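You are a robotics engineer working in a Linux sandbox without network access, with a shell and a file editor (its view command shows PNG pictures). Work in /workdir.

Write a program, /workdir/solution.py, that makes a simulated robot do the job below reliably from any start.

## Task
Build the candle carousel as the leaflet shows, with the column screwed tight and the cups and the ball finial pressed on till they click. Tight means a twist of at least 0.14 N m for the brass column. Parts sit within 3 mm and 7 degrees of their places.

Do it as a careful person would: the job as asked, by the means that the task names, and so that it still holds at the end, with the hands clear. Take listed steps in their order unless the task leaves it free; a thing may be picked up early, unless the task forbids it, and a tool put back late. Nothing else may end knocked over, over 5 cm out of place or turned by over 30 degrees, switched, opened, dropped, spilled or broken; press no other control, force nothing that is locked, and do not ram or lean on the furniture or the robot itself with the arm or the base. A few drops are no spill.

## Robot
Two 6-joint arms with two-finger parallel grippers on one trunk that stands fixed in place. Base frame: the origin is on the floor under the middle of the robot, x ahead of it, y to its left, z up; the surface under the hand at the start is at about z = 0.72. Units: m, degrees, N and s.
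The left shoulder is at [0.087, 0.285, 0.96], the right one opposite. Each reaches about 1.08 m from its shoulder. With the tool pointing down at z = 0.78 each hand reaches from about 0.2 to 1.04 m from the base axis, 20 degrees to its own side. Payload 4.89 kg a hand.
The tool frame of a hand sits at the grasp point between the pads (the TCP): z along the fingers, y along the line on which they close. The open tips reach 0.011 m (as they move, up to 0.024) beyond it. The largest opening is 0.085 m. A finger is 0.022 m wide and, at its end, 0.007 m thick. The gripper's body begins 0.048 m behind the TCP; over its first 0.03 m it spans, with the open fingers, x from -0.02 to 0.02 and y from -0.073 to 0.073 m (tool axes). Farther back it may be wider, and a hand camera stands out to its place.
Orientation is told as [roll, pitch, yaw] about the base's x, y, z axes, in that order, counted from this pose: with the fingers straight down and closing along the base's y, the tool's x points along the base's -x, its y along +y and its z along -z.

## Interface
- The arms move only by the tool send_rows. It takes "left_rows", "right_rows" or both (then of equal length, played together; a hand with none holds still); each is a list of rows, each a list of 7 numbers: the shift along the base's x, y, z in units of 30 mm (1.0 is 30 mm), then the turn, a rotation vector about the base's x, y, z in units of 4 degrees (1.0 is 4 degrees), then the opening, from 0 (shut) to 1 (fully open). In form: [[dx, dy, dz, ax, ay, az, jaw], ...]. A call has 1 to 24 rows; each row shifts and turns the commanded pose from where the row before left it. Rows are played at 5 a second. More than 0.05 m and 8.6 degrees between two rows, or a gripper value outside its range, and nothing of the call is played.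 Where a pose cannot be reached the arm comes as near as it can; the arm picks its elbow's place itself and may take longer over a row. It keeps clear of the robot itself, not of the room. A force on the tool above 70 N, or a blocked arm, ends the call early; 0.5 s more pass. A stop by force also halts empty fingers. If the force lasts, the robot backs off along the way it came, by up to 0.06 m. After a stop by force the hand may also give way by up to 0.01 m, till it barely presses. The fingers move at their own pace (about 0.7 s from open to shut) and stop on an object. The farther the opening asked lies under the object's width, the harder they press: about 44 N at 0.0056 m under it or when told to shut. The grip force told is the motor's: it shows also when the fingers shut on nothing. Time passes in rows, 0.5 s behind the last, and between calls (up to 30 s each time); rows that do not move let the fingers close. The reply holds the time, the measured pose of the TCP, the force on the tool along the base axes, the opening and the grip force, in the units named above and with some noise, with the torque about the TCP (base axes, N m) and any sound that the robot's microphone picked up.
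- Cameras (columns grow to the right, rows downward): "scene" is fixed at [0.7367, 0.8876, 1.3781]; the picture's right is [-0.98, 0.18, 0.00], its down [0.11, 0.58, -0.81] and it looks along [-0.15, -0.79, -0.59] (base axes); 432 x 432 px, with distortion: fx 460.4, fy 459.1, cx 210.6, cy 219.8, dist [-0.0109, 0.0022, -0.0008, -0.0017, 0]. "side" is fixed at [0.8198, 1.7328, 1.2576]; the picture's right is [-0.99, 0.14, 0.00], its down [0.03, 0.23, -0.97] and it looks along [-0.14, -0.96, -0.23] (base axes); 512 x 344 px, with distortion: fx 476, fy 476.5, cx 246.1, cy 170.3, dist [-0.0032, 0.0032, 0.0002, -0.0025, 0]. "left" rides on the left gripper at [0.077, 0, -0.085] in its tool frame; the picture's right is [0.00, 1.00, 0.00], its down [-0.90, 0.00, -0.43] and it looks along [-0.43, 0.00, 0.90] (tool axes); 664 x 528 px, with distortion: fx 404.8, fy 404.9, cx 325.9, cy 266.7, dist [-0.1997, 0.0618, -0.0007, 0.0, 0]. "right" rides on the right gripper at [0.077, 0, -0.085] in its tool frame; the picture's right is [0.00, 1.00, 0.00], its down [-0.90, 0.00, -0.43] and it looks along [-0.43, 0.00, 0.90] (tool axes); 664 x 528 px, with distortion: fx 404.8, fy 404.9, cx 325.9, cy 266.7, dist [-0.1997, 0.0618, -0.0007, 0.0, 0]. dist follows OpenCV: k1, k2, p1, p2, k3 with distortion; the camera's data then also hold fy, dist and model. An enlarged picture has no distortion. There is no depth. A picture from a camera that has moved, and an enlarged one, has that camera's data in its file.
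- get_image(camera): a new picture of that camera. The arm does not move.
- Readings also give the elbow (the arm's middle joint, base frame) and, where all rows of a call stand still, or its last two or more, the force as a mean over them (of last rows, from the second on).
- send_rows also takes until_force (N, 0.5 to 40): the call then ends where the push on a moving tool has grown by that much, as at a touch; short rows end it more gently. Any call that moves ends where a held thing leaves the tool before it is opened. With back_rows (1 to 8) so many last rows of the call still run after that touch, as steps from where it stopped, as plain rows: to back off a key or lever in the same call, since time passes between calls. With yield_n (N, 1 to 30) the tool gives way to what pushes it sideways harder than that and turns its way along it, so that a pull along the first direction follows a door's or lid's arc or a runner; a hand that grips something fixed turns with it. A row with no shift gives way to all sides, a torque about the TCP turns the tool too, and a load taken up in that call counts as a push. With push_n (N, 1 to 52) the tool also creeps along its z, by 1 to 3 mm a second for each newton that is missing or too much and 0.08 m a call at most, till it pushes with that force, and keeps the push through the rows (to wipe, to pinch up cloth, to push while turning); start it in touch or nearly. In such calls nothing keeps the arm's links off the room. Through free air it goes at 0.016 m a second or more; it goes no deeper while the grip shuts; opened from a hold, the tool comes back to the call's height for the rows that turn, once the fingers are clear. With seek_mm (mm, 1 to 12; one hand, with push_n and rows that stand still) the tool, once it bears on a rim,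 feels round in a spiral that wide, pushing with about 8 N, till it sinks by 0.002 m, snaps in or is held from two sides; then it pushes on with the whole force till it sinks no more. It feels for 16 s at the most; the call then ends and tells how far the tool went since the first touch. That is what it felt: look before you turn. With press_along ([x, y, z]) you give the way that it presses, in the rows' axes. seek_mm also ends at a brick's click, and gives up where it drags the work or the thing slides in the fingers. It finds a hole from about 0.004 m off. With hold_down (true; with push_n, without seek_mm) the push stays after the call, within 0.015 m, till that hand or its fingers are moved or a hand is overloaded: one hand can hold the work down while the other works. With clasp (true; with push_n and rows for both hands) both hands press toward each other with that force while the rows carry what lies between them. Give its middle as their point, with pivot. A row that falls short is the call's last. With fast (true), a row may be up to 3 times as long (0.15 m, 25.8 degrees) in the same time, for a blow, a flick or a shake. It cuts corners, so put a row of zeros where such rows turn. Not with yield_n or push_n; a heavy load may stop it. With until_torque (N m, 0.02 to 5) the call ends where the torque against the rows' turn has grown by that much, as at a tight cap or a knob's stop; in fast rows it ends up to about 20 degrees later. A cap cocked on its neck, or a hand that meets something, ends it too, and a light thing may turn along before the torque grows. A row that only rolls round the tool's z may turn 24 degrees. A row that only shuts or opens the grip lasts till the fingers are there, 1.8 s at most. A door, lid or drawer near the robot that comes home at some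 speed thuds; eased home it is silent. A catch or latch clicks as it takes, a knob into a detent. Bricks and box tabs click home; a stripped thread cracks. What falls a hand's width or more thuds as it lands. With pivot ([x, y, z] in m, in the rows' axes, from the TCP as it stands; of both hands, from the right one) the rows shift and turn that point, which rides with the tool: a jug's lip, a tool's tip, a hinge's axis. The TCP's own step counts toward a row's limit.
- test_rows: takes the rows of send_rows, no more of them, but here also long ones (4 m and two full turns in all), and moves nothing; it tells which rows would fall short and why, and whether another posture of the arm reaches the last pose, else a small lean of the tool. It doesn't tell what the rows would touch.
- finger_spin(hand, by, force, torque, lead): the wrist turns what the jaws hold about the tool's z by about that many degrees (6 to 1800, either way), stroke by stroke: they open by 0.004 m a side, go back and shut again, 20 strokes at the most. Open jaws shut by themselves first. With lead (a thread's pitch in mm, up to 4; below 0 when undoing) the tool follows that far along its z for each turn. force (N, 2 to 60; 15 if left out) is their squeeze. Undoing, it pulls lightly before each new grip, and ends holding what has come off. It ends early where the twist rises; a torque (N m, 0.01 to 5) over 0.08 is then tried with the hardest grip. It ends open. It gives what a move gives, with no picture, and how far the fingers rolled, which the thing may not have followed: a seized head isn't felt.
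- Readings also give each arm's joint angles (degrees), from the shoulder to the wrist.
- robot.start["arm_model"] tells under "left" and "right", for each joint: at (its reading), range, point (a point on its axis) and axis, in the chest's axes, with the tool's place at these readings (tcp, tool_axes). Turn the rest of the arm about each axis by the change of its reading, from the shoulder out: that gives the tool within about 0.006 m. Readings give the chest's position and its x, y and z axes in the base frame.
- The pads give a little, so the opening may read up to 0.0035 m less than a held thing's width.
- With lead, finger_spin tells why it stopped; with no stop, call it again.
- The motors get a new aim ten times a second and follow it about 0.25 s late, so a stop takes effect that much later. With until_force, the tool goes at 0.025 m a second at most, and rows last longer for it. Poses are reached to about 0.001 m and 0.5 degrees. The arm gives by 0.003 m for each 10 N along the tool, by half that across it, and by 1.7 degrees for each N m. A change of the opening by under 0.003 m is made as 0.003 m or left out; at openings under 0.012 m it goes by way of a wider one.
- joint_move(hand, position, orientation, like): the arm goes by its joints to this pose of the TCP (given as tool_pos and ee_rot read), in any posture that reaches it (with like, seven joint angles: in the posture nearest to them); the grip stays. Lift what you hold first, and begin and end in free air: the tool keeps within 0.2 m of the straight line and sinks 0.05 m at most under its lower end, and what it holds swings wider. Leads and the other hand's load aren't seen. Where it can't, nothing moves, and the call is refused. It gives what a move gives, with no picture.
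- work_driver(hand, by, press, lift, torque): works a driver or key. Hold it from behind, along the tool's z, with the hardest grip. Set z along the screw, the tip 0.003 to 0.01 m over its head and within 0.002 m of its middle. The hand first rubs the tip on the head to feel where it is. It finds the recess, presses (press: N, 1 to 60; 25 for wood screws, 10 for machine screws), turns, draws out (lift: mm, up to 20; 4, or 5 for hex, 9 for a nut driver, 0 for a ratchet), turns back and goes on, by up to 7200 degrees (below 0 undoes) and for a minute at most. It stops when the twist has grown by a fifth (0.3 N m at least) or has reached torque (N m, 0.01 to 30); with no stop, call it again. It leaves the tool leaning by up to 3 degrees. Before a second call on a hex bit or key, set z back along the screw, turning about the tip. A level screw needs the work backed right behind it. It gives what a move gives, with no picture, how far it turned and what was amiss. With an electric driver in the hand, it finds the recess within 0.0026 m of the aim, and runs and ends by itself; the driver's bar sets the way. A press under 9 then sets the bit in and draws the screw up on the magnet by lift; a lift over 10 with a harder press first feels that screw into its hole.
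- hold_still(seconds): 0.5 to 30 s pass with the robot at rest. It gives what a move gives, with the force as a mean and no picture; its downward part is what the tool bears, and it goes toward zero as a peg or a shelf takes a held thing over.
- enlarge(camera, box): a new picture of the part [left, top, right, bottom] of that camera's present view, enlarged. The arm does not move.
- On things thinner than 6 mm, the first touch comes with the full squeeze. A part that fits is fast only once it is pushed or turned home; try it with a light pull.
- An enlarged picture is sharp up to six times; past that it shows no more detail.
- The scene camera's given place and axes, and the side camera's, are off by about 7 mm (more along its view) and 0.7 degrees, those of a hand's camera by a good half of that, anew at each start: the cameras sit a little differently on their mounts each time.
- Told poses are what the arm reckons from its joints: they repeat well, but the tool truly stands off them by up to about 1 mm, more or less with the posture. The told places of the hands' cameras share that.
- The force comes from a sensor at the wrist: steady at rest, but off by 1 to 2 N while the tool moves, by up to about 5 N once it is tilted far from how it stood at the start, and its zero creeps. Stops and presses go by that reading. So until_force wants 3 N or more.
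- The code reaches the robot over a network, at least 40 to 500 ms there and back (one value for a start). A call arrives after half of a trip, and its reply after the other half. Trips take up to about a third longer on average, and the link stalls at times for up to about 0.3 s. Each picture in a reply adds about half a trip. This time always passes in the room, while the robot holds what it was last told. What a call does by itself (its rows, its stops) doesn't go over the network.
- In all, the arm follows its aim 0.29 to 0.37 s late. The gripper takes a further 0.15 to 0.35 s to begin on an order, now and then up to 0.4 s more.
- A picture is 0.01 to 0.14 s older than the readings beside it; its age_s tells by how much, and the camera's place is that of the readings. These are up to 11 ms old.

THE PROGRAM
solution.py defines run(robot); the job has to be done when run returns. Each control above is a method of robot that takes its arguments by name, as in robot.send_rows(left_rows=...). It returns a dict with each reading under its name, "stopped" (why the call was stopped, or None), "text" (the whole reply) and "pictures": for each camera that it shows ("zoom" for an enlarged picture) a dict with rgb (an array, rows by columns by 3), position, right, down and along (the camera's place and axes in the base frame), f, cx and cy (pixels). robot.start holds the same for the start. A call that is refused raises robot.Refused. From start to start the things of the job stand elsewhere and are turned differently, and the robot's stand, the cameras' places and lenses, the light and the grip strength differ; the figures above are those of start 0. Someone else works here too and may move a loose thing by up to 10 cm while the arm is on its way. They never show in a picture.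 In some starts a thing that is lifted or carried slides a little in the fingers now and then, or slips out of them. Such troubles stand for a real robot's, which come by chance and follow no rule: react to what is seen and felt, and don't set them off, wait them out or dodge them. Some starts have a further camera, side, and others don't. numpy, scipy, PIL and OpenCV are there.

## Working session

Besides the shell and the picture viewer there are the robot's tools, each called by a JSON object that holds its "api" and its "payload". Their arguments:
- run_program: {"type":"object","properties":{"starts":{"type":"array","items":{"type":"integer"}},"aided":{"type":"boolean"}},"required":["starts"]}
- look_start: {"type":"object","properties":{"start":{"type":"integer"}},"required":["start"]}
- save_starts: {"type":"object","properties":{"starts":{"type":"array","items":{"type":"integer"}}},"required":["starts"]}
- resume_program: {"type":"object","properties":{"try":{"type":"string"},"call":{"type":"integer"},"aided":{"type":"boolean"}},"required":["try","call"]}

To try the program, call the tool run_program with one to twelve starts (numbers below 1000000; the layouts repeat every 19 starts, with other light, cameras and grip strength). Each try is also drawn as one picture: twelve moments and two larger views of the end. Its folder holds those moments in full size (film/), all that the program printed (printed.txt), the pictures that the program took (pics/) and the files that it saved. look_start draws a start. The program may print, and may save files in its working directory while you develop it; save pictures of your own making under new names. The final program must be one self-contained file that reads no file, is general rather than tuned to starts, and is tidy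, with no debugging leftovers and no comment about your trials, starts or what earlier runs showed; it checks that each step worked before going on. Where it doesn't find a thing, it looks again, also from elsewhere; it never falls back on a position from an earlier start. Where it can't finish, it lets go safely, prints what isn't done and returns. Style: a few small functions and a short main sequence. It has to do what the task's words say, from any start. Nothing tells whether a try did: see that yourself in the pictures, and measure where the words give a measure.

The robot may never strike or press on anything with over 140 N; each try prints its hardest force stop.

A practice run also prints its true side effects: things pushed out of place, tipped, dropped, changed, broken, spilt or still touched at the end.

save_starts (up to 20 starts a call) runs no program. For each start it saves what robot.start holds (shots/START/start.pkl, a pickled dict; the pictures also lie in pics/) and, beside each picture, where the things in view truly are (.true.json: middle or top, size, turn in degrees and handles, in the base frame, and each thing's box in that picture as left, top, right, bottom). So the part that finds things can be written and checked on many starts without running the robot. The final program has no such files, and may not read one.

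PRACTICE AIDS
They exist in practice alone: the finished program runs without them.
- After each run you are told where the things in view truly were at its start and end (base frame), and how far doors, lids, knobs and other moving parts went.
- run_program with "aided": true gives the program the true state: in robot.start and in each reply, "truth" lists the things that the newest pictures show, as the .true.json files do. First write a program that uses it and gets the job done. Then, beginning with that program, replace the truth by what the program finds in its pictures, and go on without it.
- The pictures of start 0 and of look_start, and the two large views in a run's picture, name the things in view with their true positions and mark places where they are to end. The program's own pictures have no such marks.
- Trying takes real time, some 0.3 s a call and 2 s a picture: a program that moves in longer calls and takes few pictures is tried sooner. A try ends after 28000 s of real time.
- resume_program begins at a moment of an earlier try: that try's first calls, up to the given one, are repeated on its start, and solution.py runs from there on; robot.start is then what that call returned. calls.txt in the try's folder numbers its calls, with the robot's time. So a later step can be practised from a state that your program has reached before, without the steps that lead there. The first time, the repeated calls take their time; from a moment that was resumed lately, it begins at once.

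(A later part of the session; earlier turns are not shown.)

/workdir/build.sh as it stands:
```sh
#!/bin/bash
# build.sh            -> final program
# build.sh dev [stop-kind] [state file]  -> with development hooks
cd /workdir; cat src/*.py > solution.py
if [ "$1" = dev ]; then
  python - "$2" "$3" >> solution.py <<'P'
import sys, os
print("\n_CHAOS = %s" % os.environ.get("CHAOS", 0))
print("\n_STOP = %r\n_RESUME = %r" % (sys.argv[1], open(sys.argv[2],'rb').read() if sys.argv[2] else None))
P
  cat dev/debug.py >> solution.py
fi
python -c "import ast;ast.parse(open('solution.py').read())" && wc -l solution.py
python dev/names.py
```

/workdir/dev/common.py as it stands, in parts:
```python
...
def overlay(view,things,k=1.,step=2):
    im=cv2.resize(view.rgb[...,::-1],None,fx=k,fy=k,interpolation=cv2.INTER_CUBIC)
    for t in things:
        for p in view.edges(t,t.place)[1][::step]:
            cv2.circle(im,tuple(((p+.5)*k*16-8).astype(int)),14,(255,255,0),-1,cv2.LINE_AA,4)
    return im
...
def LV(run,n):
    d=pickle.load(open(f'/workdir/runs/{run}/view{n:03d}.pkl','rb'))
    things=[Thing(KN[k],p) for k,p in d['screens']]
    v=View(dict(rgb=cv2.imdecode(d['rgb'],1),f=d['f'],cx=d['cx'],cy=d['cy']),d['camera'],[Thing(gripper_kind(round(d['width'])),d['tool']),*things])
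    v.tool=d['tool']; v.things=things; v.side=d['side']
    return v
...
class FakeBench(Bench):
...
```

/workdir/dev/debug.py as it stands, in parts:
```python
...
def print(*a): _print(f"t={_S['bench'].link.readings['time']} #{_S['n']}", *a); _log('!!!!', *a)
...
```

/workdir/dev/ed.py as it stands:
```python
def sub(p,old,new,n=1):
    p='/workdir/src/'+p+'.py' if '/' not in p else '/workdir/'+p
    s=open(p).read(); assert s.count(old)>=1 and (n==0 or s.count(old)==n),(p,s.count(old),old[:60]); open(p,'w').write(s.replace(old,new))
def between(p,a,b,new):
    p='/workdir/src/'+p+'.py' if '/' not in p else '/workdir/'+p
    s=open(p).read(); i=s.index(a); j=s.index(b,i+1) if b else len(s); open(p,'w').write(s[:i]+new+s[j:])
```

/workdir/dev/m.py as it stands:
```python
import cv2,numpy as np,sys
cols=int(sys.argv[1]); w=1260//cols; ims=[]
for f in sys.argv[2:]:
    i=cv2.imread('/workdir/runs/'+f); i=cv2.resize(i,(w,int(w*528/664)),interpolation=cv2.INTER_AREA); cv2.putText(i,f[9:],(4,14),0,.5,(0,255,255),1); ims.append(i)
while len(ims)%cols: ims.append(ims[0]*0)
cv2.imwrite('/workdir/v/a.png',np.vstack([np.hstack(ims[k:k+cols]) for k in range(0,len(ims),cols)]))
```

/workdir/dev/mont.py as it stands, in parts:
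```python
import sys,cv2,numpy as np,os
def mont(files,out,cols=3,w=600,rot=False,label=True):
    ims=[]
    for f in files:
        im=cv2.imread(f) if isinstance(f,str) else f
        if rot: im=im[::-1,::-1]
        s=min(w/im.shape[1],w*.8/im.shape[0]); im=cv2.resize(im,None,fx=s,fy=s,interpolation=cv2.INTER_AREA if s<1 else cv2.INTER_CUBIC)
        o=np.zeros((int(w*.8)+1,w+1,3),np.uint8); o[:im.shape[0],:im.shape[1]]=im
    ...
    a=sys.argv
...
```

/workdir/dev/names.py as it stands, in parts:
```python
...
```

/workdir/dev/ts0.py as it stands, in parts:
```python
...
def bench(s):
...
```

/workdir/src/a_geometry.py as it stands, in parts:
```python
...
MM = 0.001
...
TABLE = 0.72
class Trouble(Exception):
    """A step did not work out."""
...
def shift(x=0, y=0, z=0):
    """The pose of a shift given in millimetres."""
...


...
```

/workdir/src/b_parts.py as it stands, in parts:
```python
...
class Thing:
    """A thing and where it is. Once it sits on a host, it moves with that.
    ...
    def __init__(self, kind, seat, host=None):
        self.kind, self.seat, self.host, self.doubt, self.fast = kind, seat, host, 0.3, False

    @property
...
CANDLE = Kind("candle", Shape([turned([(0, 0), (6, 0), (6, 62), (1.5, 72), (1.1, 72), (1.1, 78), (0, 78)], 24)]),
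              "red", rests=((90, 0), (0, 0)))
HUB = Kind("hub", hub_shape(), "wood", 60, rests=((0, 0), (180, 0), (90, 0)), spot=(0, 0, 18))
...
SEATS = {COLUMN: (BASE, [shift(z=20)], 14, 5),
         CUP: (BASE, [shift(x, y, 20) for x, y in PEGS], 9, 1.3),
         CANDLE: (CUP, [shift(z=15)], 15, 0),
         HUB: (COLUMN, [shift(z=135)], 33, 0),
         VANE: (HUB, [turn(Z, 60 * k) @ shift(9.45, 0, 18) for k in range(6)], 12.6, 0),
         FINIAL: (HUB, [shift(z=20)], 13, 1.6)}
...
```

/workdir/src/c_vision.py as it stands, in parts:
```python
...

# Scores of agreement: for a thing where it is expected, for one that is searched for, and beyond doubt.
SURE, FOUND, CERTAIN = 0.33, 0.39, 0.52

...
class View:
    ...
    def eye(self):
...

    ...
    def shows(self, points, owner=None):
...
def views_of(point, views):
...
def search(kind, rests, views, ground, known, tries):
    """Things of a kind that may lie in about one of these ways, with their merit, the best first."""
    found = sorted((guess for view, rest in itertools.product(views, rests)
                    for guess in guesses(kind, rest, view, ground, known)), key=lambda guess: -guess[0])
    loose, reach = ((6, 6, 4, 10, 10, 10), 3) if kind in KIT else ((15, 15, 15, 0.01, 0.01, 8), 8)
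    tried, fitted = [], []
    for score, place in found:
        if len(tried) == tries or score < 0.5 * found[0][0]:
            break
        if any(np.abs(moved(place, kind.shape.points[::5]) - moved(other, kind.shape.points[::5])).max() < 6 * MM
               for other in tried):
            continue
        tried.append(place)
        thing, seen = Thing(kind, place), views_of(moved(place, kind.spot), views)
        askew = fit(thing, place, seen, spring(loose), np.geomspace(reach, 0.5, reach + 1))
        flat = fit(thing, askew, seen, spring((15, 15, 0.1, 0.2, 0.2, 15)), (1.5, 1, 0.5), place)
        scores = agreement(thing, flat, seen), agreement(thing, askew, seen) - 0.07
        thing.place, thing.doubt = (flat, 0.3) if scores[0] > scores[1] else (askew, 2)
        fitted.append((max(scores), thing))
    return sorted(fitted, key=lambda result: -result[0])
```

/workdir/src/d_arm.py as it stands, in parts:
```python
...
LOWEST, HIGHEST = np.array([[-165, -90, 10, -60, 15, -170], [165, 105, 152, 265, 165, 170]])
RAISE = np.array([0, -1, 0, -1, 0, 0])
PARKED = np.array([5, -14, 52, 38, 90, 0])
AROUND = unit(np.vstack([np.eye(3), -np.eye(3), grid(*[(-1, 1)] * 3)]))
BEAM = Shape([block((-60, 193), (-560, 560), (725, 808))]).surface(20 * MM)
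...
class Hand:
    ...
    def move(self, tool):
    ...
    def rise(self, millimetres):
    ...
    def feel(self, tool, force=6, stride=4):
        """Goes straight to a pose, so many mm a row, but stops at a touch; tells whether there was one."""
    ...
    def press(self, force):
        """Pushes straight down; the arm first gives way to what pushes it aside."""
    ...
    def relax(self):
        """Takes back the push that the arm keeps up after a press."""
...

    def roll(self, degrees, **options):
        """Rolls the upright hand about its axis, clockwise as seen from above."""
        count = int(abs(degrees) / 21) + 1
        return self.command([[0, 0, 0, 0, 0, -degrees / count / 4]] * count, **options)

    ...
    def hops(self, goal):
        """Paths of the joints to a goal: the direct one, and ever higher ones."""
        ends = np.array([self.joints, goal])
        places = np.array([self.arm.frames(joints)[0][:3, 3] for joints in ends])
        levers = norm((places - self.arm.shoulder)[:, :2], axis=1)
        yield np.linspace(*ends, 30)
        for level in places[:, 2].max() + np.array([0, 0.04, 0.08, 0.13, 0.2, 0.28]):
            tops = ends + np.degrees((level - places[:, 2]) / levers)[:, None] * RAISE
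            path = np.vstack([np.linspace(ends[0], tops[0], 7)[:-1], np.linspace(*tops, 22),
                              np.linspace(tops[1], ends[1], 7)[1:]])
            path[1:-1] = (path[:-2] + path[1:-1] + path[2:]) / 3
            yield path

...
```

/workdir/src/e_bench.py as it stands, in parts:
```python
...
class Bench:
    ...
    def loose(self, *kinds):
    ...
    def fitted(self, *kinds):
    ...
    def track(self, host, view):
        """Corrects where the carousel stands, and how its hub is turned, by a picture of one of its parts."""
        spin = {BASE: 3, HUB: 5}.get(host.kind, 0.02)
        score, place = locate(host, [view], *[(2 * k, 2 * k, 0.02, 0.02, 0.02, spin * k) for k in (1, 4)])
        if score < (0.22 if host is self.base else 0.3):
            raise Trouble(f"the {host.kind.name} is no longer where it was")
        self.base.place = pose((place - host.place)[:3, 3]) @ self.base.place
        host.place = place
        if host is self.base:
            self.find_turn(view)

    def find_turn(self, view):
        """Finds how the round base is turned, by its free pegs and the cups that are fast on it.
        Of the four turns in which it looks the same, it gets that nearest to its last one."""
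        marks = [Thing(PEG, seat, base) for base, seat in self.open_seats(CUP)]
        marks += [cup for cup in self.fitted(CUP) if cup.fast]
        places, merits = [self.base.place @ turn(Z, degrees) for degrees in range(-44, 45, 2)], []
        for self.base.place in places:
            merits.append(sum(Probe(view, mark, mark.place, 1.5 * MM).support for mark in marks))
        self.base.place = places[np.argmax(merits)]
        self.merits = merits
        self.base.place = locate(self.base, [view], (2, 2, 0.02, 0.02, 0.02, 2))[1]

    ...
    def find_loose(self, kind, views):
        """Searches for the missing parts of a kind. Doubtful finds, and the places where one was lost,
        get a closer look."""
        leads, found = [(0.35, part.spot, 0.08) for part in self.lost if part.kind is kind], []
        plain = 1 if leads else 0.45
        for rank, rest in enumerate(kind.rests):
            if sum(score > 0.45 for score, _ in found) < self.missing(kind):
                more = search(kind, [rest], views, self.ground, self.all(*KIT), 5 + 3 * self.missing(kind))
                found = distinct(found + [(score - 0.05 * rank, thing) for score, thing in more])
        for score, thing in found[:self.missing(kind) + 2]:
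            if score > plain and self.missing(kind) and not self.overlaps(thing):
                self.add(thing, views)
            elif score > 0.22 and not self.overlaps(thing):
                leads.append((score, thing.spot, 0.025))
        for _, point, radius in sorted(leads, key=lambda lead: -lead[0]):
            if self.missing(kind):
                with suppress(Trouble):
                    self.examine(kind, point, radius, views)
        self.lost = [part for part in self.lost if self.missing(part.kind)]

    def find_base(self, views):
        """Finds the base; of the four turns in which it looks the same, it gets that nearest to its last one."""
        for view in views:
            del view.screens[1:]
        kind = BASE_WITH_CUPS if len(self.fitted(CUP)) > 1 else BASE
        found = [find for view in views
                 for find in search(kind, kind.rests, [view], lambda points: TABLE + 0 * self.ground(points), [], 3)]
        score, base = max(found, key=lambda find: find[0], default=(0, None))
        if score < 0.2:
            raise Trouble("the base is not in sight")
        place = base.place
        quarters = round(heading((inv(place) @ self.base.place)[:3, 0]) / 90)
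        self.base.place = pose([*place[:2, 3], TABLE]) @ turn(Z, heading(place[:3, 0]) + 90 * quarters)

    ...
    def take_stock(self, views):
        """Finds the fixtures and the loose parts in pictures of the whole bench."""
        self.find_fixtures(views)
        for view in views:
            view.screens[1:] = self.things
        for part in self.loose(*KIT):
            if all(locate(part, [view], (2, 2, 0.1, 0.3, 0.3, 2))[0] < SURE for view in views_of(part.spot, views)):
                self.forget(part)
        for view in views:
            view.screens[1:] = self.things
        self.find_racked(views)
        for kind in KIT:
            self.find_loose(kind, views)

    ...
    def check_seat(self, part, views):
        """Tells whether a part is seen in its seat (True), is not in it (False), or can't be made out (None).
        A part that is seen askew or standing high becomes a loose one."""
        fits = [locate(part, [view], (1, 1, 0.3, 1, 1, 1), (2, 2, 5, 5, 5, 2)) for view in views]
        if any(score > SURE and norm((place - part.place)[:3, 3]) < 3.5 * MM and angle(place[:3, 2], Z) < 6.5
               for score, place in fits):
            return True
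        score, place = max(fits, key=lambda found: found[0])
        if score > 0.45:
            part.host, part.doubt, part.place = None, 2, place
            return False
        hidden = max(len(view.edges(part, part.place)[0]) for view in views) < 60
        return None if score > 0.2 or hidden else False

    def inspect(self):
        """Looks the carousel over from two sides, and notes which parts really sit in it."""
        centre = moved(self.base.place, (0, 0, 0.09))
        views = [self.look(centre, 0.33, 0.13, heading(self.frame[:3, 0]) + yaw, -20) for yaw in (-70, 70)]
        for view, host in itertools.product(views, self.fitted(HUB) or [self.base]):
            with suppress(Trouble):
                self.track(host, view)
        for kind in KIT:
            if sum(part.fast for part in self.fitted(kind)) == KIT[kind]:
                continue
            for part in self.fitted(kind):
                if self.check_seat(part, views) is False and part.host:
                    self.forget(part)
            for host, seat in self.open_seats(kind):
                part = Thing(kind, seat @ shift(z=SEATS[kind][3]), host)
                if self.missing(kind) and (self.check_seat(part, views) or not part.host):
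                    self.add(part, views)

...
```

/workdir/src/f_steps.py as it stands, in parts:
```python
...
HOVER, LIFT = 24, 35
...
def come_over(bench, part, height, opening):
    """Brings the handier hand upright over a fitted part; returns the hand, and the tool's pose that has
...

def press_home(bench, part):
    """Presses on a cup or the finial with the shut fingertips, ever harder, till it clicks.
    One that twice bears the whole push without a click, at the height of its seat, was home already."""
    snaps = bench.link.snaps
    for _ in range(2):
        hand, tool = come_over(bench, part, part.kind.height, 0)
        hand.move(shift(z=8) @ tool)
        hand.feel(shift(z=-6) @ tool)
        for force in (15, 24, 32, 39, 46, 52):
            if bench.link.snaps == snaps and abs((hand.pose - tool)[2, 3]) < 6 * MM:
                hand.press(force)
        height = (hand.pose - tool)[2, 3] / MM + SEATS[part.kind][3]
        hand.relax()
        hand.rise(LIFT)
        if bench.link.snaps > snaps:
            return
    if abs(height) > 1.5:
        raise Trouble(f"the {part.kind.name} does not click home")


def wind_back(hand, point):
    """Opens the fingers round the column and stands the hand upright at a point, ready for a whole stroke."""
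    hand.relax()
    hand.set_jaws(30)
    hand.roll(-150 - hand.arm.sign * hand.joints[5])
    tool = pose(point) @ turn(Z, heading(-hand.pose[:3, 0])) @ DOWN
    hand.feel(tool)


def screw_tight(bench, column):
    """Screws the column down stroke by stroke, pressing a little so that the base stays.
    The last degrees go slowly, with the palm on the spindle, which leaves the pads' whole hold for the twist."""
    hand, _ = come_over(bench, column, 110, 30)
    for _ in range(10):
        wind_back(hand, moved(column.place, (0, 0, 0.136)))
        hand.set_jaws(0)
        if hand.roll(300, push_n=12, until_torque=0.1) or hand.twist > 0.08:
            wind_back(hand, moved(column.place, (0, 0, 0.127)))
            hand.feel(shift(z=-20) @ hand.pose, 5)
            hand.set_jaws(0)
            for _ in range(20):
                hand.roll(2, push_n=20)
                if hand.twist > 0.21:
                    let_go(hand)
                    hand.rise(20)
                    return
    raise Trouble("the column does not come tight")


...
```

```bash
cd /workdir && grep -n -B9 -A6 "fell short" runs/030_start72/log.txt | cut -c1-260 | head -40; echo; grep -n -B28 -A22 "no way to grip" runs/030_start74/log.txt | grep -v "^[0-9]*-   v[0-9]* \(vane\|hub\|finial\|cup\)" | cut -c1-200
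```

```text
311-   v119 hub a=0.48 d=[-0.19 -0.03  0.  ] r=[ 0.  -0.   0.8] at=[573.63 -79.67 875.03] 1.5s
312-    #470 t=835.3 {'until_force': 6} p=[0.57, -0.1121, 0.9435] F=[-0.9, -0.3, 1.2] Tz=0.0 w=0.0015  
313-    #471 t=836.6 {'until_force': 6} p=[0.5702, -0.112, 0.9389] F=[-0.7, 0.0, 1.2] Tz=-0.01 w=0.0015  
314-    #472 t=839.5 {'until_force': 6} p=[0.57, -0.1132, 0.923] F=[-2.0, -0.3, 1.4] Tz=-0.03 w=0.0015  row 11 (left hand): touch
315-  inserted, left [-0.14 -0.71 -0.46] calls 3
316-   v120 vane a=0.53 d=[0.13 0.11 0.03] r=[ 0.26 -0.36 -0.  ] at=[572.81 -88.95 893.31] 0.0s
317-== vane call 475 t=842.4 cpu=126
318-  pick vane cost 99 right at [ 379.97 -354.63  727.58] part tilt 36 doubt 2 tool tilt 14 hold tilt 10 lean 20 cpu=128
319-  follow: joints [-14.4 -78.7 123.5  38.   81.1  96.2] goal [-18.15   2.63 140.6  135.01  78.82 120.14] miss [ 384.05 -111.38 -251.25    0.69    5.61  -27.25] F [ 0.   0.1 -0.7] []
320:!!!! Trouble: the right arm was stopped on its way: it fell short.
321-  follow: joints [ -1.9 -70.9 119.5  44.   79.9 108.9] goal [nan nan nan nan nan nan] miss [ 1.27 -4.89 18.45  0.13  0.05  0.01] F [ 0.   0.3 -0.8] []
322-   v126 hub a=0.40 d=[-1.14  0.33  0.  ] r=[-0.  0. -0.] at=[573.28 -79.62 875.  ] 1.1s
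323-   v127 hub a=0.41 d=[0.86 0.49 0.  ] r=[ 0.   -0.   -0.25] at=[574.13 -79.13 875.  ] 1.3s
324-   v126 candle a=0.33 d=[ 0.07 -0.18  0.  ] r=[0.12 0.11 0.  ] at=[577.48 -22.76 755.01] 0.6s
325-   v127 candle a=0.49 d=[-0.14 -0.67 -0.05] r=[ 0.16 -0.21 -0.01] at=[577.49 -23.22 754.95] 0.8s
326-   v126 candle a=0.37 d=[-0.53  0.07 -0.  ] r=[-0.01 -0.04  0.  ] at=[630.12 -82.4  755.  ] 0.6s

222-    #280 t=545.7 {'until_force': 6} p=[0.6833, -0.105, 0.8393] F=[0.5, 0.7, 0.5] Tz=-0.01 w=0.012  
223-    #281 t=547.0 {'until_force': 6} p=[0.6834, -0.1048, 0.8351] F=[0.5, 1.8, 0.7] Tz=0.0 w=0.012  
224-    #282 t=550.1 {'until_force': 6} p=[0.6836, -0.1048, 0.8174] F=[0.5, 0.6, 0.9] Tz=0.01 w=0.012  row 13 (left hand): touch
225-  inserted, left [-0.14  0.19  0.22] calls 3
226-   v68 candle a=0.54 d=[0.12 0.1  0.01] r=[ 0.12  0.05 -0.01] at=[ 684.92 -103.69  755.02] 0.0s
227-== candle call 285 t=553.2 cpu=92
228-  pick candle cost 12 left at [901.64  56.05 770.99] part tilt 0 doubt 0.3 tool tilt 10 hold tilt 10 lean 0 cpu=92
229-   v69 candle a=0.60 d=[ 0.82 -0.26 -0.01] r=[ 0.03  0.   -0.06] at=[902.44  55.8  731.99] 0.0s
230-    #289 t=561.3 {'until_force': 6} p=[0.9014, 0.0568, 0.7949] F=[1.1, 0.7, 0.4] Tz=-0.01 w=0.0196  
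231-   v72 candle a=0.54 d=[-0.27  0.22  0.06] r=[-0.26 -0.77  0.09] at=[624.09 -52.67 793.59] 0.0s
233-    #300 t=575.6 {'until_force': 6} p=[0.623, -0.0515, 0.8393] F=[1.2, 1.4, 0.6] Tz=-0.05 w=0.012  
234-    #301 t=576.9 {'until_force': 6} p=[0.6223, -0.0519, 0.8345] F=[0.7, 0.9, -0.1] Tz=-0.03 w=0.012  
235-    #302 t=579.9 {'until_force': 6} p=[0.6228, -0.0518, 0.8175] F=[1.2, 1.1, 1.3] Tz=-0.02 w=0.012  row 12 (left hand): touch
236-  inserted, left [0.12 0.1  0.25] calls 3
237-   v74 candle a=0.60 d=[-0.27 -0.02  0.02] r=[0.05 0.03 0.03] at=[623.27 -52.47 755.04] 0.0s
238-== candle call 305 t=582.6 cpu=93
239-  pick candle cost 22 left at [981.16 134.66 770.99] part tilt 0 doubt 0.3 tool tilt 20 hold tilt 20 lean 0 cpu=93
240-   v75 candle a=0.63 d=[ 0.49  0.3  -0.04] r=[ 0.04 -0.   -0.03] at=[981.66 135.01 731.95] 0.0s
241-    #309 t=590.8 {'until_force': 6} p=[0.9792, 0.1359, 0.7939] F=[1.3, 0.6, 0.0] Tz=-0.02 w=0.0196  
242-   v78 candle a=0.53 d=[0.3  0.23 0.04] r=[-0.09 -0.14  0.07] at=[675.83   8.8  793.61] 0.0s
244-    #320 t=604.8 {'until_force': 6} p=[0.6738, 0.0117, 0.8399] F=[1.4, 0.5, 0.5] Tz=-0.07 w=0.0116  
245-    #321 t=606.1 {'until_force': 6} p=[0.6733, 0.0117, 0.8358] F=[1.4, 0.4, 0.1] Tz=-0.05 w=0.0116  
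246-    #322 t=609.1 {'until_force': 6} p=[0.6739, 0.0112, 0.8183] F=[1.8, 0.6, 1.8] Tz=-0.07 w=0.0116  row 12 (left hand): touch
247-  inserted, left [ 0.18 -0.15  0.28] calls 3
248-   v80 candle a=0.62 d=[-0.27  0.26 -0.02] r=[-0.19  0.11  0.01] at=[674.3    9.52 754.99] 0.0s
249-== candle call 325 t=611.8 cpu=94
250:!!!! Trouble: there is no way to grip the candle.
251-   v86 base a=0.46 d=[-0.57  1.09 -0.  ] r=[ 0.   -0.    0.07] at=[679.4  -46.89 720.  ] 1.2s
252-   v87 base a=0.50 d=[ 0.24 -0.41  0.  ] r=[ 0.   -0.   -0.13] at=[679.64 -47.3  720.  ] 1.2s
253-   v86 candle a=0.56 d=[-0.22  0.48 -0.04] r=[-0.18  0.06  0.  ] at=[ 684.27 -103.31  754.96] 0.0s
254-   v87 candle a=0.49 d=[ 0.01 -0.05 -0.  ] r=[-0.01  0.08  0.  ] at=[ 684.49 -103.71  755.  ] 0.6s
255-   v86 candle a=0.53 d=[-0.07  0.43 -0.03] r=[-0.07  0.07  0.  ] at=[623.16 -51.81 754.97] 0.0s
256-   v87 candle a=0.50 d=[ 0.09 -0.02 -0.  ] r=[ 0.07  0.02 -0.  ] at=[623.36 -52.16 755.  ] 0.6s
257-   v86 candle a=0.55 d=[-0.29  0.72 -0.02] r=[-0.23 -0.02  0.  ] at=[674.47   9.62 754.98] 0.0s
258-   v87 candle a=0.55 d=[-0.15  0.32  0.  ] r=[-0.18  0.03  0.02] at=[674.58   9.25 755.  ] 0.0s
259-   v86 candle a=0.10 d=[ 0.14  0.08 -0.  ] r=[ 0.    0.25 -0.  ] at=[735.97 -42.34 755.  ] 0.6s
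260-   v87 candle a=0.06 d=[ 0.07 -0.06  0.  ] r=[0.03 0.07 0.01] at=[736.02 -42.46 755.01] 0.6s
269-   v81 candle a=0.02 d=[0.5  0.19 0.  ] r=[ 0. -0.  0.] at=[865.45  13.98 732.  ] 0.1s
270-   v82 candle a=0.06 d=[-0.81 -0.06 -0.  ] r=[ 0.   -0.01  0.  ] at=[864.14  13.74 732.  ] 0.1s
271-   v83 candle a=0.07 d=[-0.47  0.6  -0.  ] r=[0.01 0.   0.  ] at=[864.47  14.4  732.  ] 0.1s
272-   v81 candle a=0.00 d=[-0.04 -0.02 -0.  ] r=[-0.  0. -0.] at=[904.62  53.25 732.  ] 0.1s
```

```bash
cd /workdir && grep -n -E "stock:|^ +candle|search candle|examine|pick candle|Trouble" runs/030_start74/log.txt | cut -c1-220; echo; grep -n -E "stock:|search vane|examine|pick vane|Trouble" runs/030_start75/log.txt | cut -c1-220
```

```text
32:  examine cup [681. 138. 736.] 0.025
37:stock: missing {} base [679.33 -46.58 720.  ] fitted 0 cpu 48
38:       candle [861.78  16.37 770.99] tilt 0 0.3
39:       candle [901.64  56.05 770.99] tilt 0 0.3
40:       candle [941.5   95.22 770.99] tilt 0 0.3
41:       candle [981.16 134.66 770.99] tilt 0 0.3
103:!!!! Trouble: the fingers missed the cup.
140:  examine cup [882. 220. 743.] 0.025
142:   search candle x1 v29+5: 0.42[924 -37 726  90   0] 0.11[911  59 734  90   0] 0.11[926  63 734  90   0] 0.09[777 204 726  90   0] 1s
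143:   search candle x1 v29+5: 0.55[902  55 767   0   0] 0.48[863  14 767   0   0] 0.31[942  95 767   0   0] 0.27[944  -7 759   5   2] 1s
144:  examine candle [924. -37. 726.] 0.025
145:   search candle x2 v38+2: 0.30[917 -34 726  90   0] 0.13[949 -51 726  90   0] 0.12[916 -56 726  90   0] 0.11[942 -16 759   0   0] 1s
146:   search candle x12 v38+2: 0.15[935 -48 783   0   0] 0.12[910 -34 771  20   0] 0.11[936 -63 759  20   0] 2s
147:  examine candle [941.  95. 771.] 0.08
148:   search candle x2 v40+2: 0.58[981 115 734  90   0] 0.50[942  95 771   0   2] 0.16[947  95 734  90   0] 0.14[966 110 767   0   0] 1s
149:stock: missing {} base [679.49 -47.28 720.  ] fitted 2 cpu 79
150:       candle [861.78  16.37 770.99] tilt 0 0.3
151:       candle [901.64  56.05 770.99] tilt 0 0.3
152:       candle [981.16 134.66 770.99] tilt 0 0.3
164:       candle [980.67 114.97 734.  ] tilt 90 0.3
217:  pick candle cost 11 left at [861.78  16.37 770.99] part tilt 0 doubt 0.3 tool tilt 10 hold tilt 10 lean 0 cpu=91
228:  pick candle cost 12 left at [901.64  56.05 770.99] part tilt 0 doubt 0.3 tool tilt 10 hold tilt 10 lean 0 cpu=92
239:  pick candle cost 22 left at [981.16 134.66 770.99] part tilt 0 doubt 0.3 tool tilt 20 hold tilt 20 lean 0 cpu=93
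250:!!!! Trouble: there is no way to grip the candle.
278:stock: missing {} base [679.64 -47.3  720.  ] fitted 8 cpu 130
287:       candle [942.85  94.34 770.99] tilt 0 0.3
289:  pick candle cost 29 left at [942.85  94.34 770.99] part tilt 0 doubt 0.3 tool tilt 10 hold tilt 10 lean 0 cpu=130
364:!!!! Trouble: the vane is no longer where it was.
416:  examine vane [885. 223. 738.] 0.025
418:stock: missing {} base [679.86 -47.56 720.  ] fitted 14 cpu 197

30:   search vane x1 v1+5: 0.61[ 338 -214  726   34    0] 0.37[ 451 -464  726   34    0] 0.30[ 472 -512  726   34    0] 0.29[ 407 -443  726   34    0] 18s
32:stock: missing {} base [663.81 -33.78 720.  ] fitted 0 cpu 38
203:  pick vane cost 37 left at [ 610.66 -219.07  755.38] part tilt 3 doubt 0.3 tool tilt 3 hold tilt 0 lean 0 cpu=60
215:  pick vane cost 38 left at [ 443.92 -227.75  755.37] part tilt 3 doubt 0.3 tool tilt 3 hold tilt 0 lean 0 cpu=64
221:!!!! Trouble: the left arm was stopped on its way: stopped in row 7 (left hand): the held thing left the tool; the commanded pose is now the measured one.
267:   search vane x1 v84+5: 0.35[ 457 -188  734   34    0] 0.28[1083  314  726   34    0] 0.27[ 442 -133  734   34    0] 0.25[1149  245  725   42    2] 14s
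268:   search vane x1 v84+5: 0.28[989 129 733 163   2] 0.27[1051  331  729  150    0] 0.25[ 456 -188  737  150    0] 0.20[493  16 729 150   0] 14s
269:  examine vane [ 457. -188.  734.] 0.025
270:   search vane x2 v91+2: 0.21[ 458 -188  737  150    0] 0.12[ 446 -197  737  150    0] 1s
271:   search vane x12 v91+2: 0.19[ 456 -195  761  150    0] 0.17[ 458 -189  737  146    0] 3s
272:  examine vane [ 425. -204.  900.] 0.08
273:   search vane x2 v93+2: 0.29[ 457 -187  734   34    0] 0.21[ 446 -147  737  150    0] 0.17[ 402 -165  734   34    0] 2s
274:   search vane x12 v93+2: 0.32[ 457 -191  745   17    2] 0.26[ 455 -194  761  150    0] 12s
275:  examine vane [1083.  314.  726.] 0.025
276:   search vane x2 v95+2: 0.20[1064  328  726   34    0] 0.20[1079  316  729  150    0] 0.18[1101  299  729  150    0] 0.15[1064  291  729  150    0] 1s
277:   search vane x12 v95+2: 0.21[1074  318  738   34    0] 0.17[1105  296  735   44    0] 0.16[1098  299  752  143    0] 0.15[1072  317  759   34    0] 3s
278:  examine vane [ 442. -133.  734.] 0.025
279:   search vane x2 v97+2: 0.26[ 446 -139  734   34    0] 0.13[ 425 -116  726   34    0] 1s
280:   search vane x12 v97+2: 0.27[ 449 -145  749  150    0] 0.18[ 437 -130  746   34    0] 0.15[ 435 -129  767   34    0] 0.14[ 445 -147  767   34    0] 3s
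281:stock: missing {'vane': 1} base [665.76 -33.02 720.  ] fitted 11 cpu 142
289:  pick vane cost 40 right at [ 523.36 -306.86  755.38] part tilt 3 doubt 0.3 tool tilt 3 hold tilt 0 lean 0 cpu=143
300:  pick vane cost 44 right at [ 568.15 -263.12  755.36] part tilt 3 doubt 0.3 tool tilt 3 hold tilt 0 lean 0 cpu=147
319:  pick vane cost 43 right at [ 487.63 -183.9   755.37] part tilt 3 doubt 0.3 tool tilt 3 hold tilt 0 lean 0 cpu=149
331:  pick vane cost 67 left at [ 337.84 -213.94  726.33] part tilt 34 doubt 0.3 tool tilt 32 hold tilt 10 lean 0 cpu=153
342:!!!! Trouble: no loose vane is in sight.
382:   search vane x1 v127+5: 0.61[ 457 -189  741   39    2] 0.35[ 491 -487  726   34    0] 0.33[1242  172  726   34    0] 0.24[ 428 -414  726   34    0] 13s
383:  examine vane [ 457. -189.  741.] 0.025
384:   search vane x2 v134+2: 0.62[ 457 -189  741   39    2] 1s
385:stock: missing {} base [665.35 -33.02 720.  ] fitted 15 cpu 187
389:  pick vane cost 82 right at [ 457.48 -189.05  740.94] part tilt 39 doubt 2 tool tilt 27 hold tilt 30 lean 0 cpu=189
```

```bash
cd /workdir && cat > dev/racked.py <<'E'
import glob,re,numpy as np
S={}
for r in sorted(glob.glob('/workdir/runs/0[23]*/log.txt')):
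    if not ('025' in r or '030' in r or '022' in r): continue
    t=open(r).read().split('stock:')[0]
    for kind in ('candle','vane'):
        G=[]
        for a,d,at in re.findall(r'v\d+ %s a=([\d.-]+) d=\[([^]]*)\].*at=\[([^]]*)\]'%kind,t):
            p=np.array(at.split(),float)
            if G and np.linalg.norm(G[-1][0]-p)<15: G[-1][1]=max(G[-1][1],float(a))
            else: G.append([p,float(a)])
        S.setdefault(kind,[]).extend(g[1] for g in G)
for k,v in S.items(): print(k,len(v),sorted(v)[:32])
E
python dev/racked.py; sed -n 104,139p runs/030_start74/log.txt | grep candle | cut -c1-110
```

```text
candle 80 [0.41, 0.47, 0.49, 0.49, 0.5, 0.5, 0.5, 0.51, 0.51, 0.51, 0.51, 0.51, 0.51, 0.51, 0.52, 0.52, 0.52, 0.52, 0.52, 0.52, 0.53, 0.53, 0.53, 0.53, 0.53, 0.54, 0.54, 0.54, 0.54, 0.55, 0.55, 0.55]
vane 120 [0.05, 0.05, 0.06, 0.06, 0.06, 0.07, 0.08, 0.08, 0.08, 0.08, 0.08, 0.08, 0.08, 0.08, 0.08, 0.08, 0.08, 0.09, 0.09, 0.09, 0.09, 0.09, 0.09, 0.09, 0.09, 0.09, 0.1, 0.1, 0.1, 0.11, 0.11, 0.11]
   v30 candle a=0.54 d=[ 0.07 -0.53  0.  ] r=[-0.    0.01  0.08] at=[861.83  15.83 731.99] 0.0s
   v29 candle a=0.40 d=[-0.07 -0.14 -0.  ] r=[ 0.   -0.01 -0.02] at=[901.57  55.9  731.99] 0.1s
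   v29 candle a=0.23 d=[ 0.18 -0.    0.  ] r=[-0.    0.   -0.02] at=[941.68  95.23 731.99] 0.1s
   v30 candle a=0.18 d=[-0.05 -0.14 -0.  ] r=[-0.  0. -0.] at=[941.46  95.08 731.99] 0.1s
   v29 candle a=0.47 d=[-0.39  0.33 -0.  ] r=[ 0.02 -0.01  0.05] at=[980.79 135.02 731.99] 0.1s
   v30 candle a=0.34 d=[-0.35  0.12 -0.  ] r=[ 0.   -0.01  0.  ] at=[863.63  13.85 732.  ] 0.1s
   v31 candle a=0.00 d=[0. 0. 0.] r=[0. 0. 0.] at=[863.98  13.73 732.  ] 0.1s
   v29 candle a=0.21 d=[-0.31 -0.16  0.  ] r=[ 0. -0.  0.] at=[903.39  53.05 732.  ] 0.1s
   v30 candle a=0.43 d=[-1.53  1.84 -0.  ] r=[ 0.   -0.03  0.  ] at=[902.2   55.05 732.  ] 0.1s
   v31 candle a=0.37 d=[-0.91  2.1   0.  ] r=[0.   0.   0.01] at=[902.8  55.3 732. ] 0.1s
   v29 candle a=0.17 d=[0.46 0.42 0.  ] r=[ 0. -0. -0.] at=[943.89  93.1  732.  ] 0.1s
   v30 candle a=0.12 d=[0.41 1.29 0.  ] r=[ 0.01 -0.    0.  ] at=[943.84  93.98 732.  ] 0.1s
   v29 candle a=0.33 d=[-1.9   2.82 -0.  ] r=[ 0.   -0.03  0.01] at=[981.27 134.97 731.99] 0.1s
   v30 candle a=0.00 d=[0. 0. 0.] r=[0. 0. 0.] at=[983.15 132.15 732.  ] 0.1s
```

```bash
cd /workdir && cat > /tmp/q.py <<'E'
exec(open('/workdir/dev/common.py').read())
ims=[]
ph=Thing(CANDLE,np.eye(4))
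b=FakeBench('030_start74',325); ph=b.loose(CANDLE)[0]
for n in (29,40,41):
    v=LV('030_start74',n); ims.append(cv2.resize(overlay(v,[ph]),None,fx=.66,fy=.66,interpolation=cv2.INTER_AREA))
cv2.imwrite('/workdir/v/a.png',np.hstack(ims))
E
python /tmp/q.py
```

```text
(no output)
```

View /workdir/v/a.png

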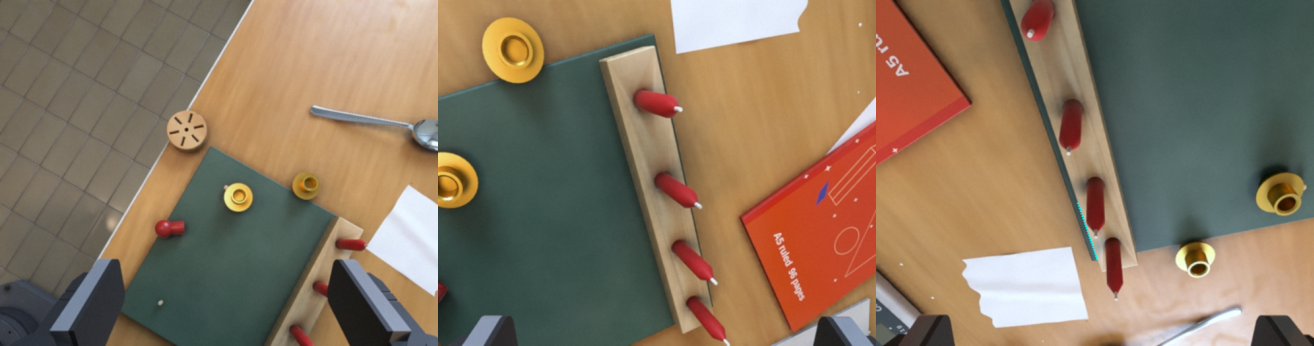

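```bash
cd /workdir && PYTHONPATH=dev python - <<'E'
from ed import *
sub('e_bench','''        self.merits = merits
''','')
sub('c_vision','''# Scores of agreement: for a thing where it is expected, for one that is searched for, and beyond doubt.
SURE, FOUND, CERTAIN = 0.33, 0.39, 0.52''','''# Scores of agreement: for a hint of a thing, for one where it is expected, for one that is searched for,
# and beyond doubt.
FAINT, SURE, FOUND, CERTAIN = 0.21, 0.33, 0.39, 0.52''')
sub('c_vision','''    """Things of a kind that may lie in about one of these ways, with their merit, the best first."""''',
'''    """Things of a kind that may lie in about one of these ways, with their merit, the best first.
    One that would be mostly hidden has little merit."""''')
sub('c_vision','''        fitted.append((max(scores), thing))
''','''        in_sight = max((view.shows(thing.cloud).mean() for view in seen), default=0)
        fitted.append((max(scores) * min(1, 2 * in_sight), thing))
''')
sub('e_bench','''[0] < SURE for view in views_of(part.spot, views))''','''[0] < FAINT for view in views_of(part.spot, views))''')
sub('e_bench','''elif score > 0.22 and''','''elif score > FAINT and''')
sub('e_bench','''(0.22 if host is self.base else 0.3)''','''(FAINT if host is self.base else 0.3)''')
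sub('e_bench','''        if score < 0.2:
            raise Trouble("the base is not in sight")''','''        if score < FAINT:
            raise Trouble("the base is not in sight")''')
sub('e_bench','''None if score > 0.2 or hidden''','''None if score > FAINT or hidden''')
sub('e_bench','''itertools.product(views, self.fitted(HUB) or [self.base])''','''itertools.product(views, [self.base, *self.fitted(HUB)])''')
sub('d_arm','''        for level in places[:, 2].max() + np.array([0, 0.04, 0.08, 0.13, 0.2, 0.28]):
            tops = ends + np.degrees((level - places[:, 2]) / levers)[:, None] * RAISE
''','''        for level in HOP_LEVELS[HOP_LEVELS > places[:, 2].min()]:
            tops = ends + np.degrees((level - places[:, 2]).clip(0) / levers)[:, None] * RAISE
''')
sub('d_arm','''RAISE = np.array([0, -1, 0, -1, 0, 0])
''','''RAISE = np.array([0, -1, 0, -1, 0, 0])
HOP_LEVELS = TABLE + np.array([0.14, 0.19, 0.24, 0.3, 0.37, 0.45, 0.55])
''')
sub('d_arm','''    def roll(self, degrees, **options):
        """Rolls the upright hand about its axis, clockwise as seen from above."""
        count = int(abs(degrees) / 21) + 1''','''    def roll(self, degrees, stride=21, **options):
        """Rolls the upright hand about its axis, clockwise as seen from above, a stride a row at most."""
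        count = int(abs(degrees) / stride) + 1''')
sub('f_steps','''        if hand.roll(300, push_n=12, until_torque=0.1) or hand.twist > 0.08:''',
'''        if any(hand.roll(150, 6.5, push_n=12, until_torque=0.1) or hand.twist > 0.08 for _ in range(2)):''')
sub('f_steps','''    """Screws the column down stroke by stroke, pressing a little so that the base stays.
    The last degrees go slowly, with''','''    """Screws the column down stroke by stroke, slowly and pressing a little so that the base stays.
    The last degrees go with''')
between('f_steps','def press_home(','def wind_back(','''def press_home(bench, part):
    """Presses on a cup or the finial with the shut fingertips, ever harder, till it clicks. One that bears the whole
    push at the height of its seat, and does so again after all was looked over, had clicked home already."""
    hand, tool = come_over(bench, part, part.kind.height, 0)
    snaps = bench.link.snaps
    hand.move(shift(z=8) @ tool)
    hand.feel(shift(z=-6) @ tool)
    for force in (15, 24, 32, 39, 46, 52):
        if bench.link.snaps == snaps and abs((hand.pose - tool)[2, 3]) < 6 * MM:
            hand.press(force)
    height = (hand.pose - tool)[2, 3] / MM + SEATS[part.kind][3]
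    part.presses += 1
    hand.relax()
    hand.rise(LIFT)
    if bench.link.snaps == snaps and (part.presses < 3 or abs(height) > 1.5):
        raise Trouble(f"the {part.kind.name} does not click home")


''')
sub('b_parts','''        self.kind, self.seat, self.host, self.doubt, self.fast = kind, seat, host, 0.3, False
''','''        self.kind, self.seat, self.host = kind, seat, host
        self.doubt, self.fast, self.presses = 0.3, False, 0
''')
E
./build.sh dev none
export OMP_NUM_THREADS=1; (timeout 570 python dev/tp.py $(cd runs; ls -d 030*) > /tmp/a.txt 2>&1 &  timeout 570 python dev/tp.py $(cd runs; ls -d 023* 024* 027* 2>/dev/null) > /tmp/b.txt 2>&1; wait); cat /tmp/a.txt /tmp/b.txt | cut -c1-400; ls runs | tr '\n' ' '
```

```text
1874 solution.py
030_start68 col:l7; cup:l12; cup:l12; cup:l12; cup:l16; can:l12; can:l12; can:l18; can:l23; hub:l18; van/33:l58 t28h10l10; van/37:l71 t25h10l10; van:l43; van:l41; van/34:l63 t32h10l0; van/34:r84 t25h0l10; fin/81:l131 t31h50l0 >; fin:l18
030_start69 col:l7; cup:l12; cup:l13; cup:l13; cup/61:l110 t26h60l0; can:l11; can:l11; can:l12; can:l22; fin/81:l105 t42h40l0 >; hub:l18; van:l38; van/34:l55 t25h0l10; van:l42; van:l44; van:l43; van:l51; fin:l18
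030_start70 col:l7; cup:l13; cup:l13; cup:l12; cup:l15; can:l13; can:l16; can:l21; can:l23; hub:l19; van:l36; van:l39; van:l43; van:l45; van:l46; van/34:r118 t9h20l30; fin/81:l118 t42h40l0
030_start71 col:l7; cup:l12; cup:l12; cup:l13; cup:l14; can:l8; can:l9; can:l10; can:l13; fin/81:l90 t44h40l0 >; hub:l26; van:l37; van:l39; van:l41; van:l44; van:l43; van/34:l76 t17h0l20; fin:l18
030_start72 col:l7; cup:l12; cup:l12; cup:l12; cup:l13; can:l8; can:l8; can:l10; can:l10; hub:l15; van:l36; van/37:l139 t7h31l0 BLADE >; van:l39; van:l43; van/34:l61 t32h10l0; van/34:l78 t17h0l20; van/36:r99 t14h10l20; fin/81:l118 t42h40l0
030_start73 col:l11; cup:l13; cup:l12; cup:l17; cup:l47; can:l7; can:l8; can:l10; can:l23; hub:l27; van:l48; van:r50; van:r49; van:r47; van:r48; van/34:r59 t32h10l0; fin/81:l125 t41h40l0 >; fin:l23
030_start74 col:l7; cup:l12; cup:l12; cup:l19; cup/62:l51 t33h30l0; can:l11; can:l12; can:l20; can:l23; hub:l18; van:l39; van/36:l74 t37h0l0; van:l43; van:l45; van:l43; van/34:l94 t25h0l10; fin/81:l110 t42h40l0
030_start75 col:l7; cup:l11; cup:l12; cup:l16; cup:l17; can:l12; can:l13; can:l21; can:l24; hub:l49; van:l37; van:l39; van:l43; van:l45; van:l43; van/34:l77 t32h10l0; fin/81:l42 t2h80l0 >; fin/81:l104 t42h40l0
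030_start85 col:l7; cup:l12; cup:l12; cup:l12; cup:l13; can:l8; can:l8; can:l10; can:l11; hub:l14; van:l37; van:l39; van:l43; van:l46; van/34:l61 t25h0l10; van/40:r117 t21h10l30; fin/81:l117 t42h40l0
Traceback (most recent call last):
  File "/workdir/dev/tp.py", line 48, in <module>
    b=FakeBench(run)
  File "<string>", line 24, in __init__
IndexError: list index out of range
014_start1 014_start2 014_start3 015_start1 015_start2 015_start3 016_start1 016_start2 016_start3 017_start1 018_start19 018_start2 018_start23 018_start24 018_start25 018_start26 018_start27 018_start3 021_start48 022_start57 023_start57 024_start57 025_start49 025_start50 025_start51 025_start52 025_start53 025_start54 025_start55 025_start56 025_start66 025_start67 026_start66 027_start0 028_start50 029_start50 030_start68 030_start69 030_start70 030_start71 030_start72 030_start73 030_start74 030_start75 030_start85 
```

```bash
cd /workdir && sed -i 's/part.presses < 3/part.presses < 2/' src/f_steps.py && ./build.sh dev none && rm -rf runs/014* runs/015* runs/016* runs/017* && df -h /workdir | tail -1
```

```text
1874 solution.py
/dev/vda        252G  4.1G   78G   6% /
```

{"api": "run_program", "payload": {"starts": [92]}}

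```text
start 92: the program ran to its end; ended at 1393 s after 715 calls; force stops 0; side effects: none; picture: runs/031_start92/film.png
truly, at the start (base frame, m): carousel base middle [0.815, -0.011, 0.737], turned -97.0 degrees; chime candle middle [0.899, 0.339, 0.771], turned -90.0 degrees; chime candle middle [0.899, 0.283, 0.771], turned -90.0 degrees; chime candle middle [0.899, 0.227, 0.771], turned -90.0 degrees; chime candle middle [0.899, 0.171, 0.771], turned -90.0 degrees; fan hub middle [0.776, 0.409, 0.729], turned 111.0 degrees; fan vane middle [0.754, -0.173, 0.752], turned 0.0 degrees; fan vane middle [0.754, -0.235, 0.752], turned 0.0 degrees; fan vane middle [0.754, -0.297, 0.752], turned 0.0 degrees; fan vane middle [0.866, -0.173, 0.752], turned 0.0 degrees; fan vane middle [0.866, -0.235, 0.752], turned 0.0 degrees; fan vane middle [0.774, -0.395, 0.727], turned 105.0 degrees; brass column middle [0.75, 0.333, 0.812], turned -90.0 degrees; candle cup middle [0.83, 0.339, 0.743], turned -90.0 degrees; candle cup middle [0.83, 0.283, 0.743], turned -90.0 degrees; candle cup middle [0.83, 0.227, 0.743], turned -90.0 degrees
truly, at the end (base frame, m): carousel base middle [0.816, -0.011, 0.737], turned -97.0 degrees; chime candle middle [0.85, -0.056, 0.794], turned -23.0 degrees; chime candle middle [0.861, 0.024, 0.794], turned -112.0 degrees; chime candle middle [0.781, 0.034, 0.794], turned -83.0 degrees; chime candle middle [0.771, -0.045, 0.794], turned -128.0 degrees; fan hub middle [0.816, -0.011, 0.884], turned 56.0 degrees; fan vane middle [0.841, -0.063, 0.895], turned -64.0 degrees; fan vane middle [0.758, -0.007, 0.895], turned 176.0 degrees; fan vane middle [0.784, -0.059, 0.895], turned -124.0 degrees; fan vane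 middle [0.873, -0.015, 0.895], turned -4.0 degrees; fan vane middle [0.848, 0.036, 0.895], turned 56.0 degrees; fan vane middle [0.79, 0.04, 0.895], turned 116.0 degrees; brass column middle [0.816, -0.011, 0.824], turned -86.0 degrees; candle cup middle [0.85, -0.056, 0.755], turned -127.0 degrees; candle cup middle [0.781, 0.034, 0.755], turned -112.0 degrees; candle cup middle [0.771, -0.045, 0.755], turned -129.0 degrees
t=781.2 #401 rim vane -6.7
t=788.2 #408 Trouble: the vane is not in the fingers as it was taken.
t=821.4 #426 rim vane -0.3
t=839.8 #441 rim vane 0.2
t=857.0 #455 rim vane -0.1
t=875.3 #470 rim vane -1.3
t=893.7 #485 rim vane 0.2
t=911.1 #499 rim vane -0.9
t=930.4 #514 rim vane 0.7
t=948.6 #529 rim vane -0.2
t=950.3 #530 Trouble: the vane does not go into its seat.
t=1039.2 #562 Trouble: the vane is no longer where it was.
t=1393.1 #715 The carousel is built.
```

```bash
cd /workdir && awk '/== vane call/{c++} c>=1' runs/031_start92/log.txt | grep -v "until_force': 6} p.*w=[0-9.]*  $" | sed -n 1,42p | cut -c1-190
```

```text
== vane call 334 t=665.4 cpu=67
  pick vane cost 47 right at [ 773.53 -173.8   755.37] part tilt 3 doubt 0.3 tool tilt 13 hold tilt 10 lean 0 cpu=68
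   v77 vane a=0.64 d=[ 1.07  0.98 -0.01] r=[0.19 0.13 0.2 ] at=[ 706.34 -172.89  752.11] 0.0s
   v80 vane a=0.51 d=[ 0.25 -0.03  0.04] r=[-0.01 -0.81 -0.09] at=[818.2  -20.42 928.57] 0.5s
   v81 hub a=0.59 d=[0.54 0.79 0.01] r=[-0.   -0.    0.44] at=[815.77 -10.75 875.  ] 0.1s
    #352 t=702.1 {'until_force': 6} p=[0.8273, -0.0388, 0.9235] F=[-0.2, -1.2, 1.0] Tz=-0.01 w=0.0017  row 11 (right hand): touch
  inserted, left [-0.12  0.04  0.34] calls 3
   v82 vane a=0.59 d=[-0.05 -0.12 -0.95] r=[3.64 1.48 0.04] at=[819.25 -19.52 895.31] 0.3s
== vane call 355 t=705.2 cpu=70
  pick vane cost 67 right at [ 885.44 -172.63  755.38] part tilt 3 doubt 0.3 tool tilt 27 hold tilt 30 lean 0 cpu=71
   v83 vane a=0.68 d=[ 0.72  0.03 -0.02] r=[0.07 0.2  0.02] at=[ 817.91 -172.7   752.14] 0.0s
   v86 vane a=0.47 d=[-0.26 -0.02  0.04] r=[ 0.05 -0.4  -0.07] at=[825.17 -11.63 928.72] 0.4s
   v87 hub a=0.56 d=[ 0.52 -0.1   0.  ] r=[ 0.  -0.  -0.7] at=[816.3  -10.85 875.  ] 0.1s
    #372 t=733.8 {'until_force': 6} p=[0.841, -0.0143, 0.9385] F=[-2.8, -0.8, -0.6] Tz=0.12 w=0.0017  row 5 (right hand): touch
    #373 t=735.7 {'push_n': 10} p=[0.8402, -0.0141, 0.9256] F=[-3.1, -0.9, 6.2] Tz=0.11 w=0.0017  
  inserted, left [-0.5   0.23  0.34] calls 7
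   v88 vane a=0.63 d=[ 0.03  0.46 -2.74] r=[0.82 4.47 0.32] at=[825.54 -12.   894.04] 0.2s
== vane call 379 t=742.0 cpu=72
  pick vane cost 39 right at [ 773.71 -234.63  755.38] part tilt 3 doubt 0.3 tool tilt 13 hold tilt 10 lean 0 cpu=73
   v89 vane a=0.64 d=[ 0.91 -0.31 -0.02] r=[ 0.12  0.11 -0.04] at=[ 706.37 -235.08  752.07] 0.0s
   v92 vane a=0.46 d=[3.48 0.03 5.82] r=[ 0.38 -4.34 -0.22] at=[810.71  -9.71 919.87] 0.5s
   v93 hub a=0.46 d=[-1.27  0.5   0.  ] r=[0.   0.   0.75] at=[815.03 -10.35 875.  ] 1.7s
    #397 t=776.0 {'until_force': 6} p=[0.7783, -0.0055, 0.9354] F=[-1.4, -0.3, 0.6] Tz=0.03 w=0.0017  row 8 (right hand): touch
    #398 t=777.9 {'push_n': 10} p=[0.7783, -0.005, 0.9354] F=[-2.5, -0.8, 10.1] Tz=0.03 w=0.0017  
  rim, left [-0.1  -0.19  5.94] calls 7
!!!! rim vane -6.7
   v96 vane a=0.30 d=[0.51 0.01 1.63] r=[-0.01 -1.2   0.23] at=[806.13  -8.31 932.79] 0.5s
!!!! Trouble: the vane is not in the fingers as it was taken.
== vane call 412 t=800.2 cpu=79
   v100 vane a=0.51 d=[1.12 0.06 0.09] r=[-0.19 -0.7   0.08] at=[809.85 -17.14 930.3 ] 0.5s
   v101 hub a=0.54 d=[ 0.45 -0.29  0.  ] r=[-0.    0.   -1.34] at=[815.52 -10.73 875.  ] 0.1s
    #423 t=817.4 {'until_force': 6} p=[0.7916, -0.0403, 0.9353] F=[-0.6, -2.1, 0.4] Tz=0.04 w=0.0017  row 6 (right hand): touch
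    #424 t=819.3 {'push_n': 10} p=[0.7912, -0.0404, 0.9352] F=[-0.9, -2.9, 9.5] Tz=0.03 w=0.0017  
  rim, left [-0.3  -0.08 12.26] calls 6
!!!! rim vane -0.3
   v104 vane a=0.43 d=[ 0.41 -0.01  0.03] r=[-0.01  0.19 -0.01] at=[809.35 -17.88 928.67] 0.5s
   v105 hub a=0.55 d=[ 0.29 -0.09  0.01] r=[-0.    0.    0.36] at=[815.81 -10.82 875.01] 0.1s
    #437 t=834.7 {'until_force': 6} p=[0.7921, -0.0412, 0.9353] F=[-0.7, -2.1, 0.4] Tz=0.04 w=0.0017  row 5 (right hand): touch
    #438 t=836.6 {'push_n': 10} p=[0.7922, -0.0415, 0.9351] F=[-2.2, -2.7, 9.5] Tz=0.04 w=0.0017  
  rim, left [ 0.11 -0.18 12.84] calls 7
!!!! rim vane 0.2
   v108 vane a=0.40 d=[ 0.1  -0.07  0.01] r=[ 0.04 -0.26 -0.19] at=[810.16 -18.35 927.93] 0.5s
```

```bash
cd /workdir && python dev/m.py 3 031_start92/o086_vane.jpg 031_start92/o092_vane.jpg 031_start92/o096_vane.jpg 031_start92/o100_vane.jpg 031_start92/o104_vane.jpg 031_start92/o108_vane.jpg
```

```text
(no output)
```

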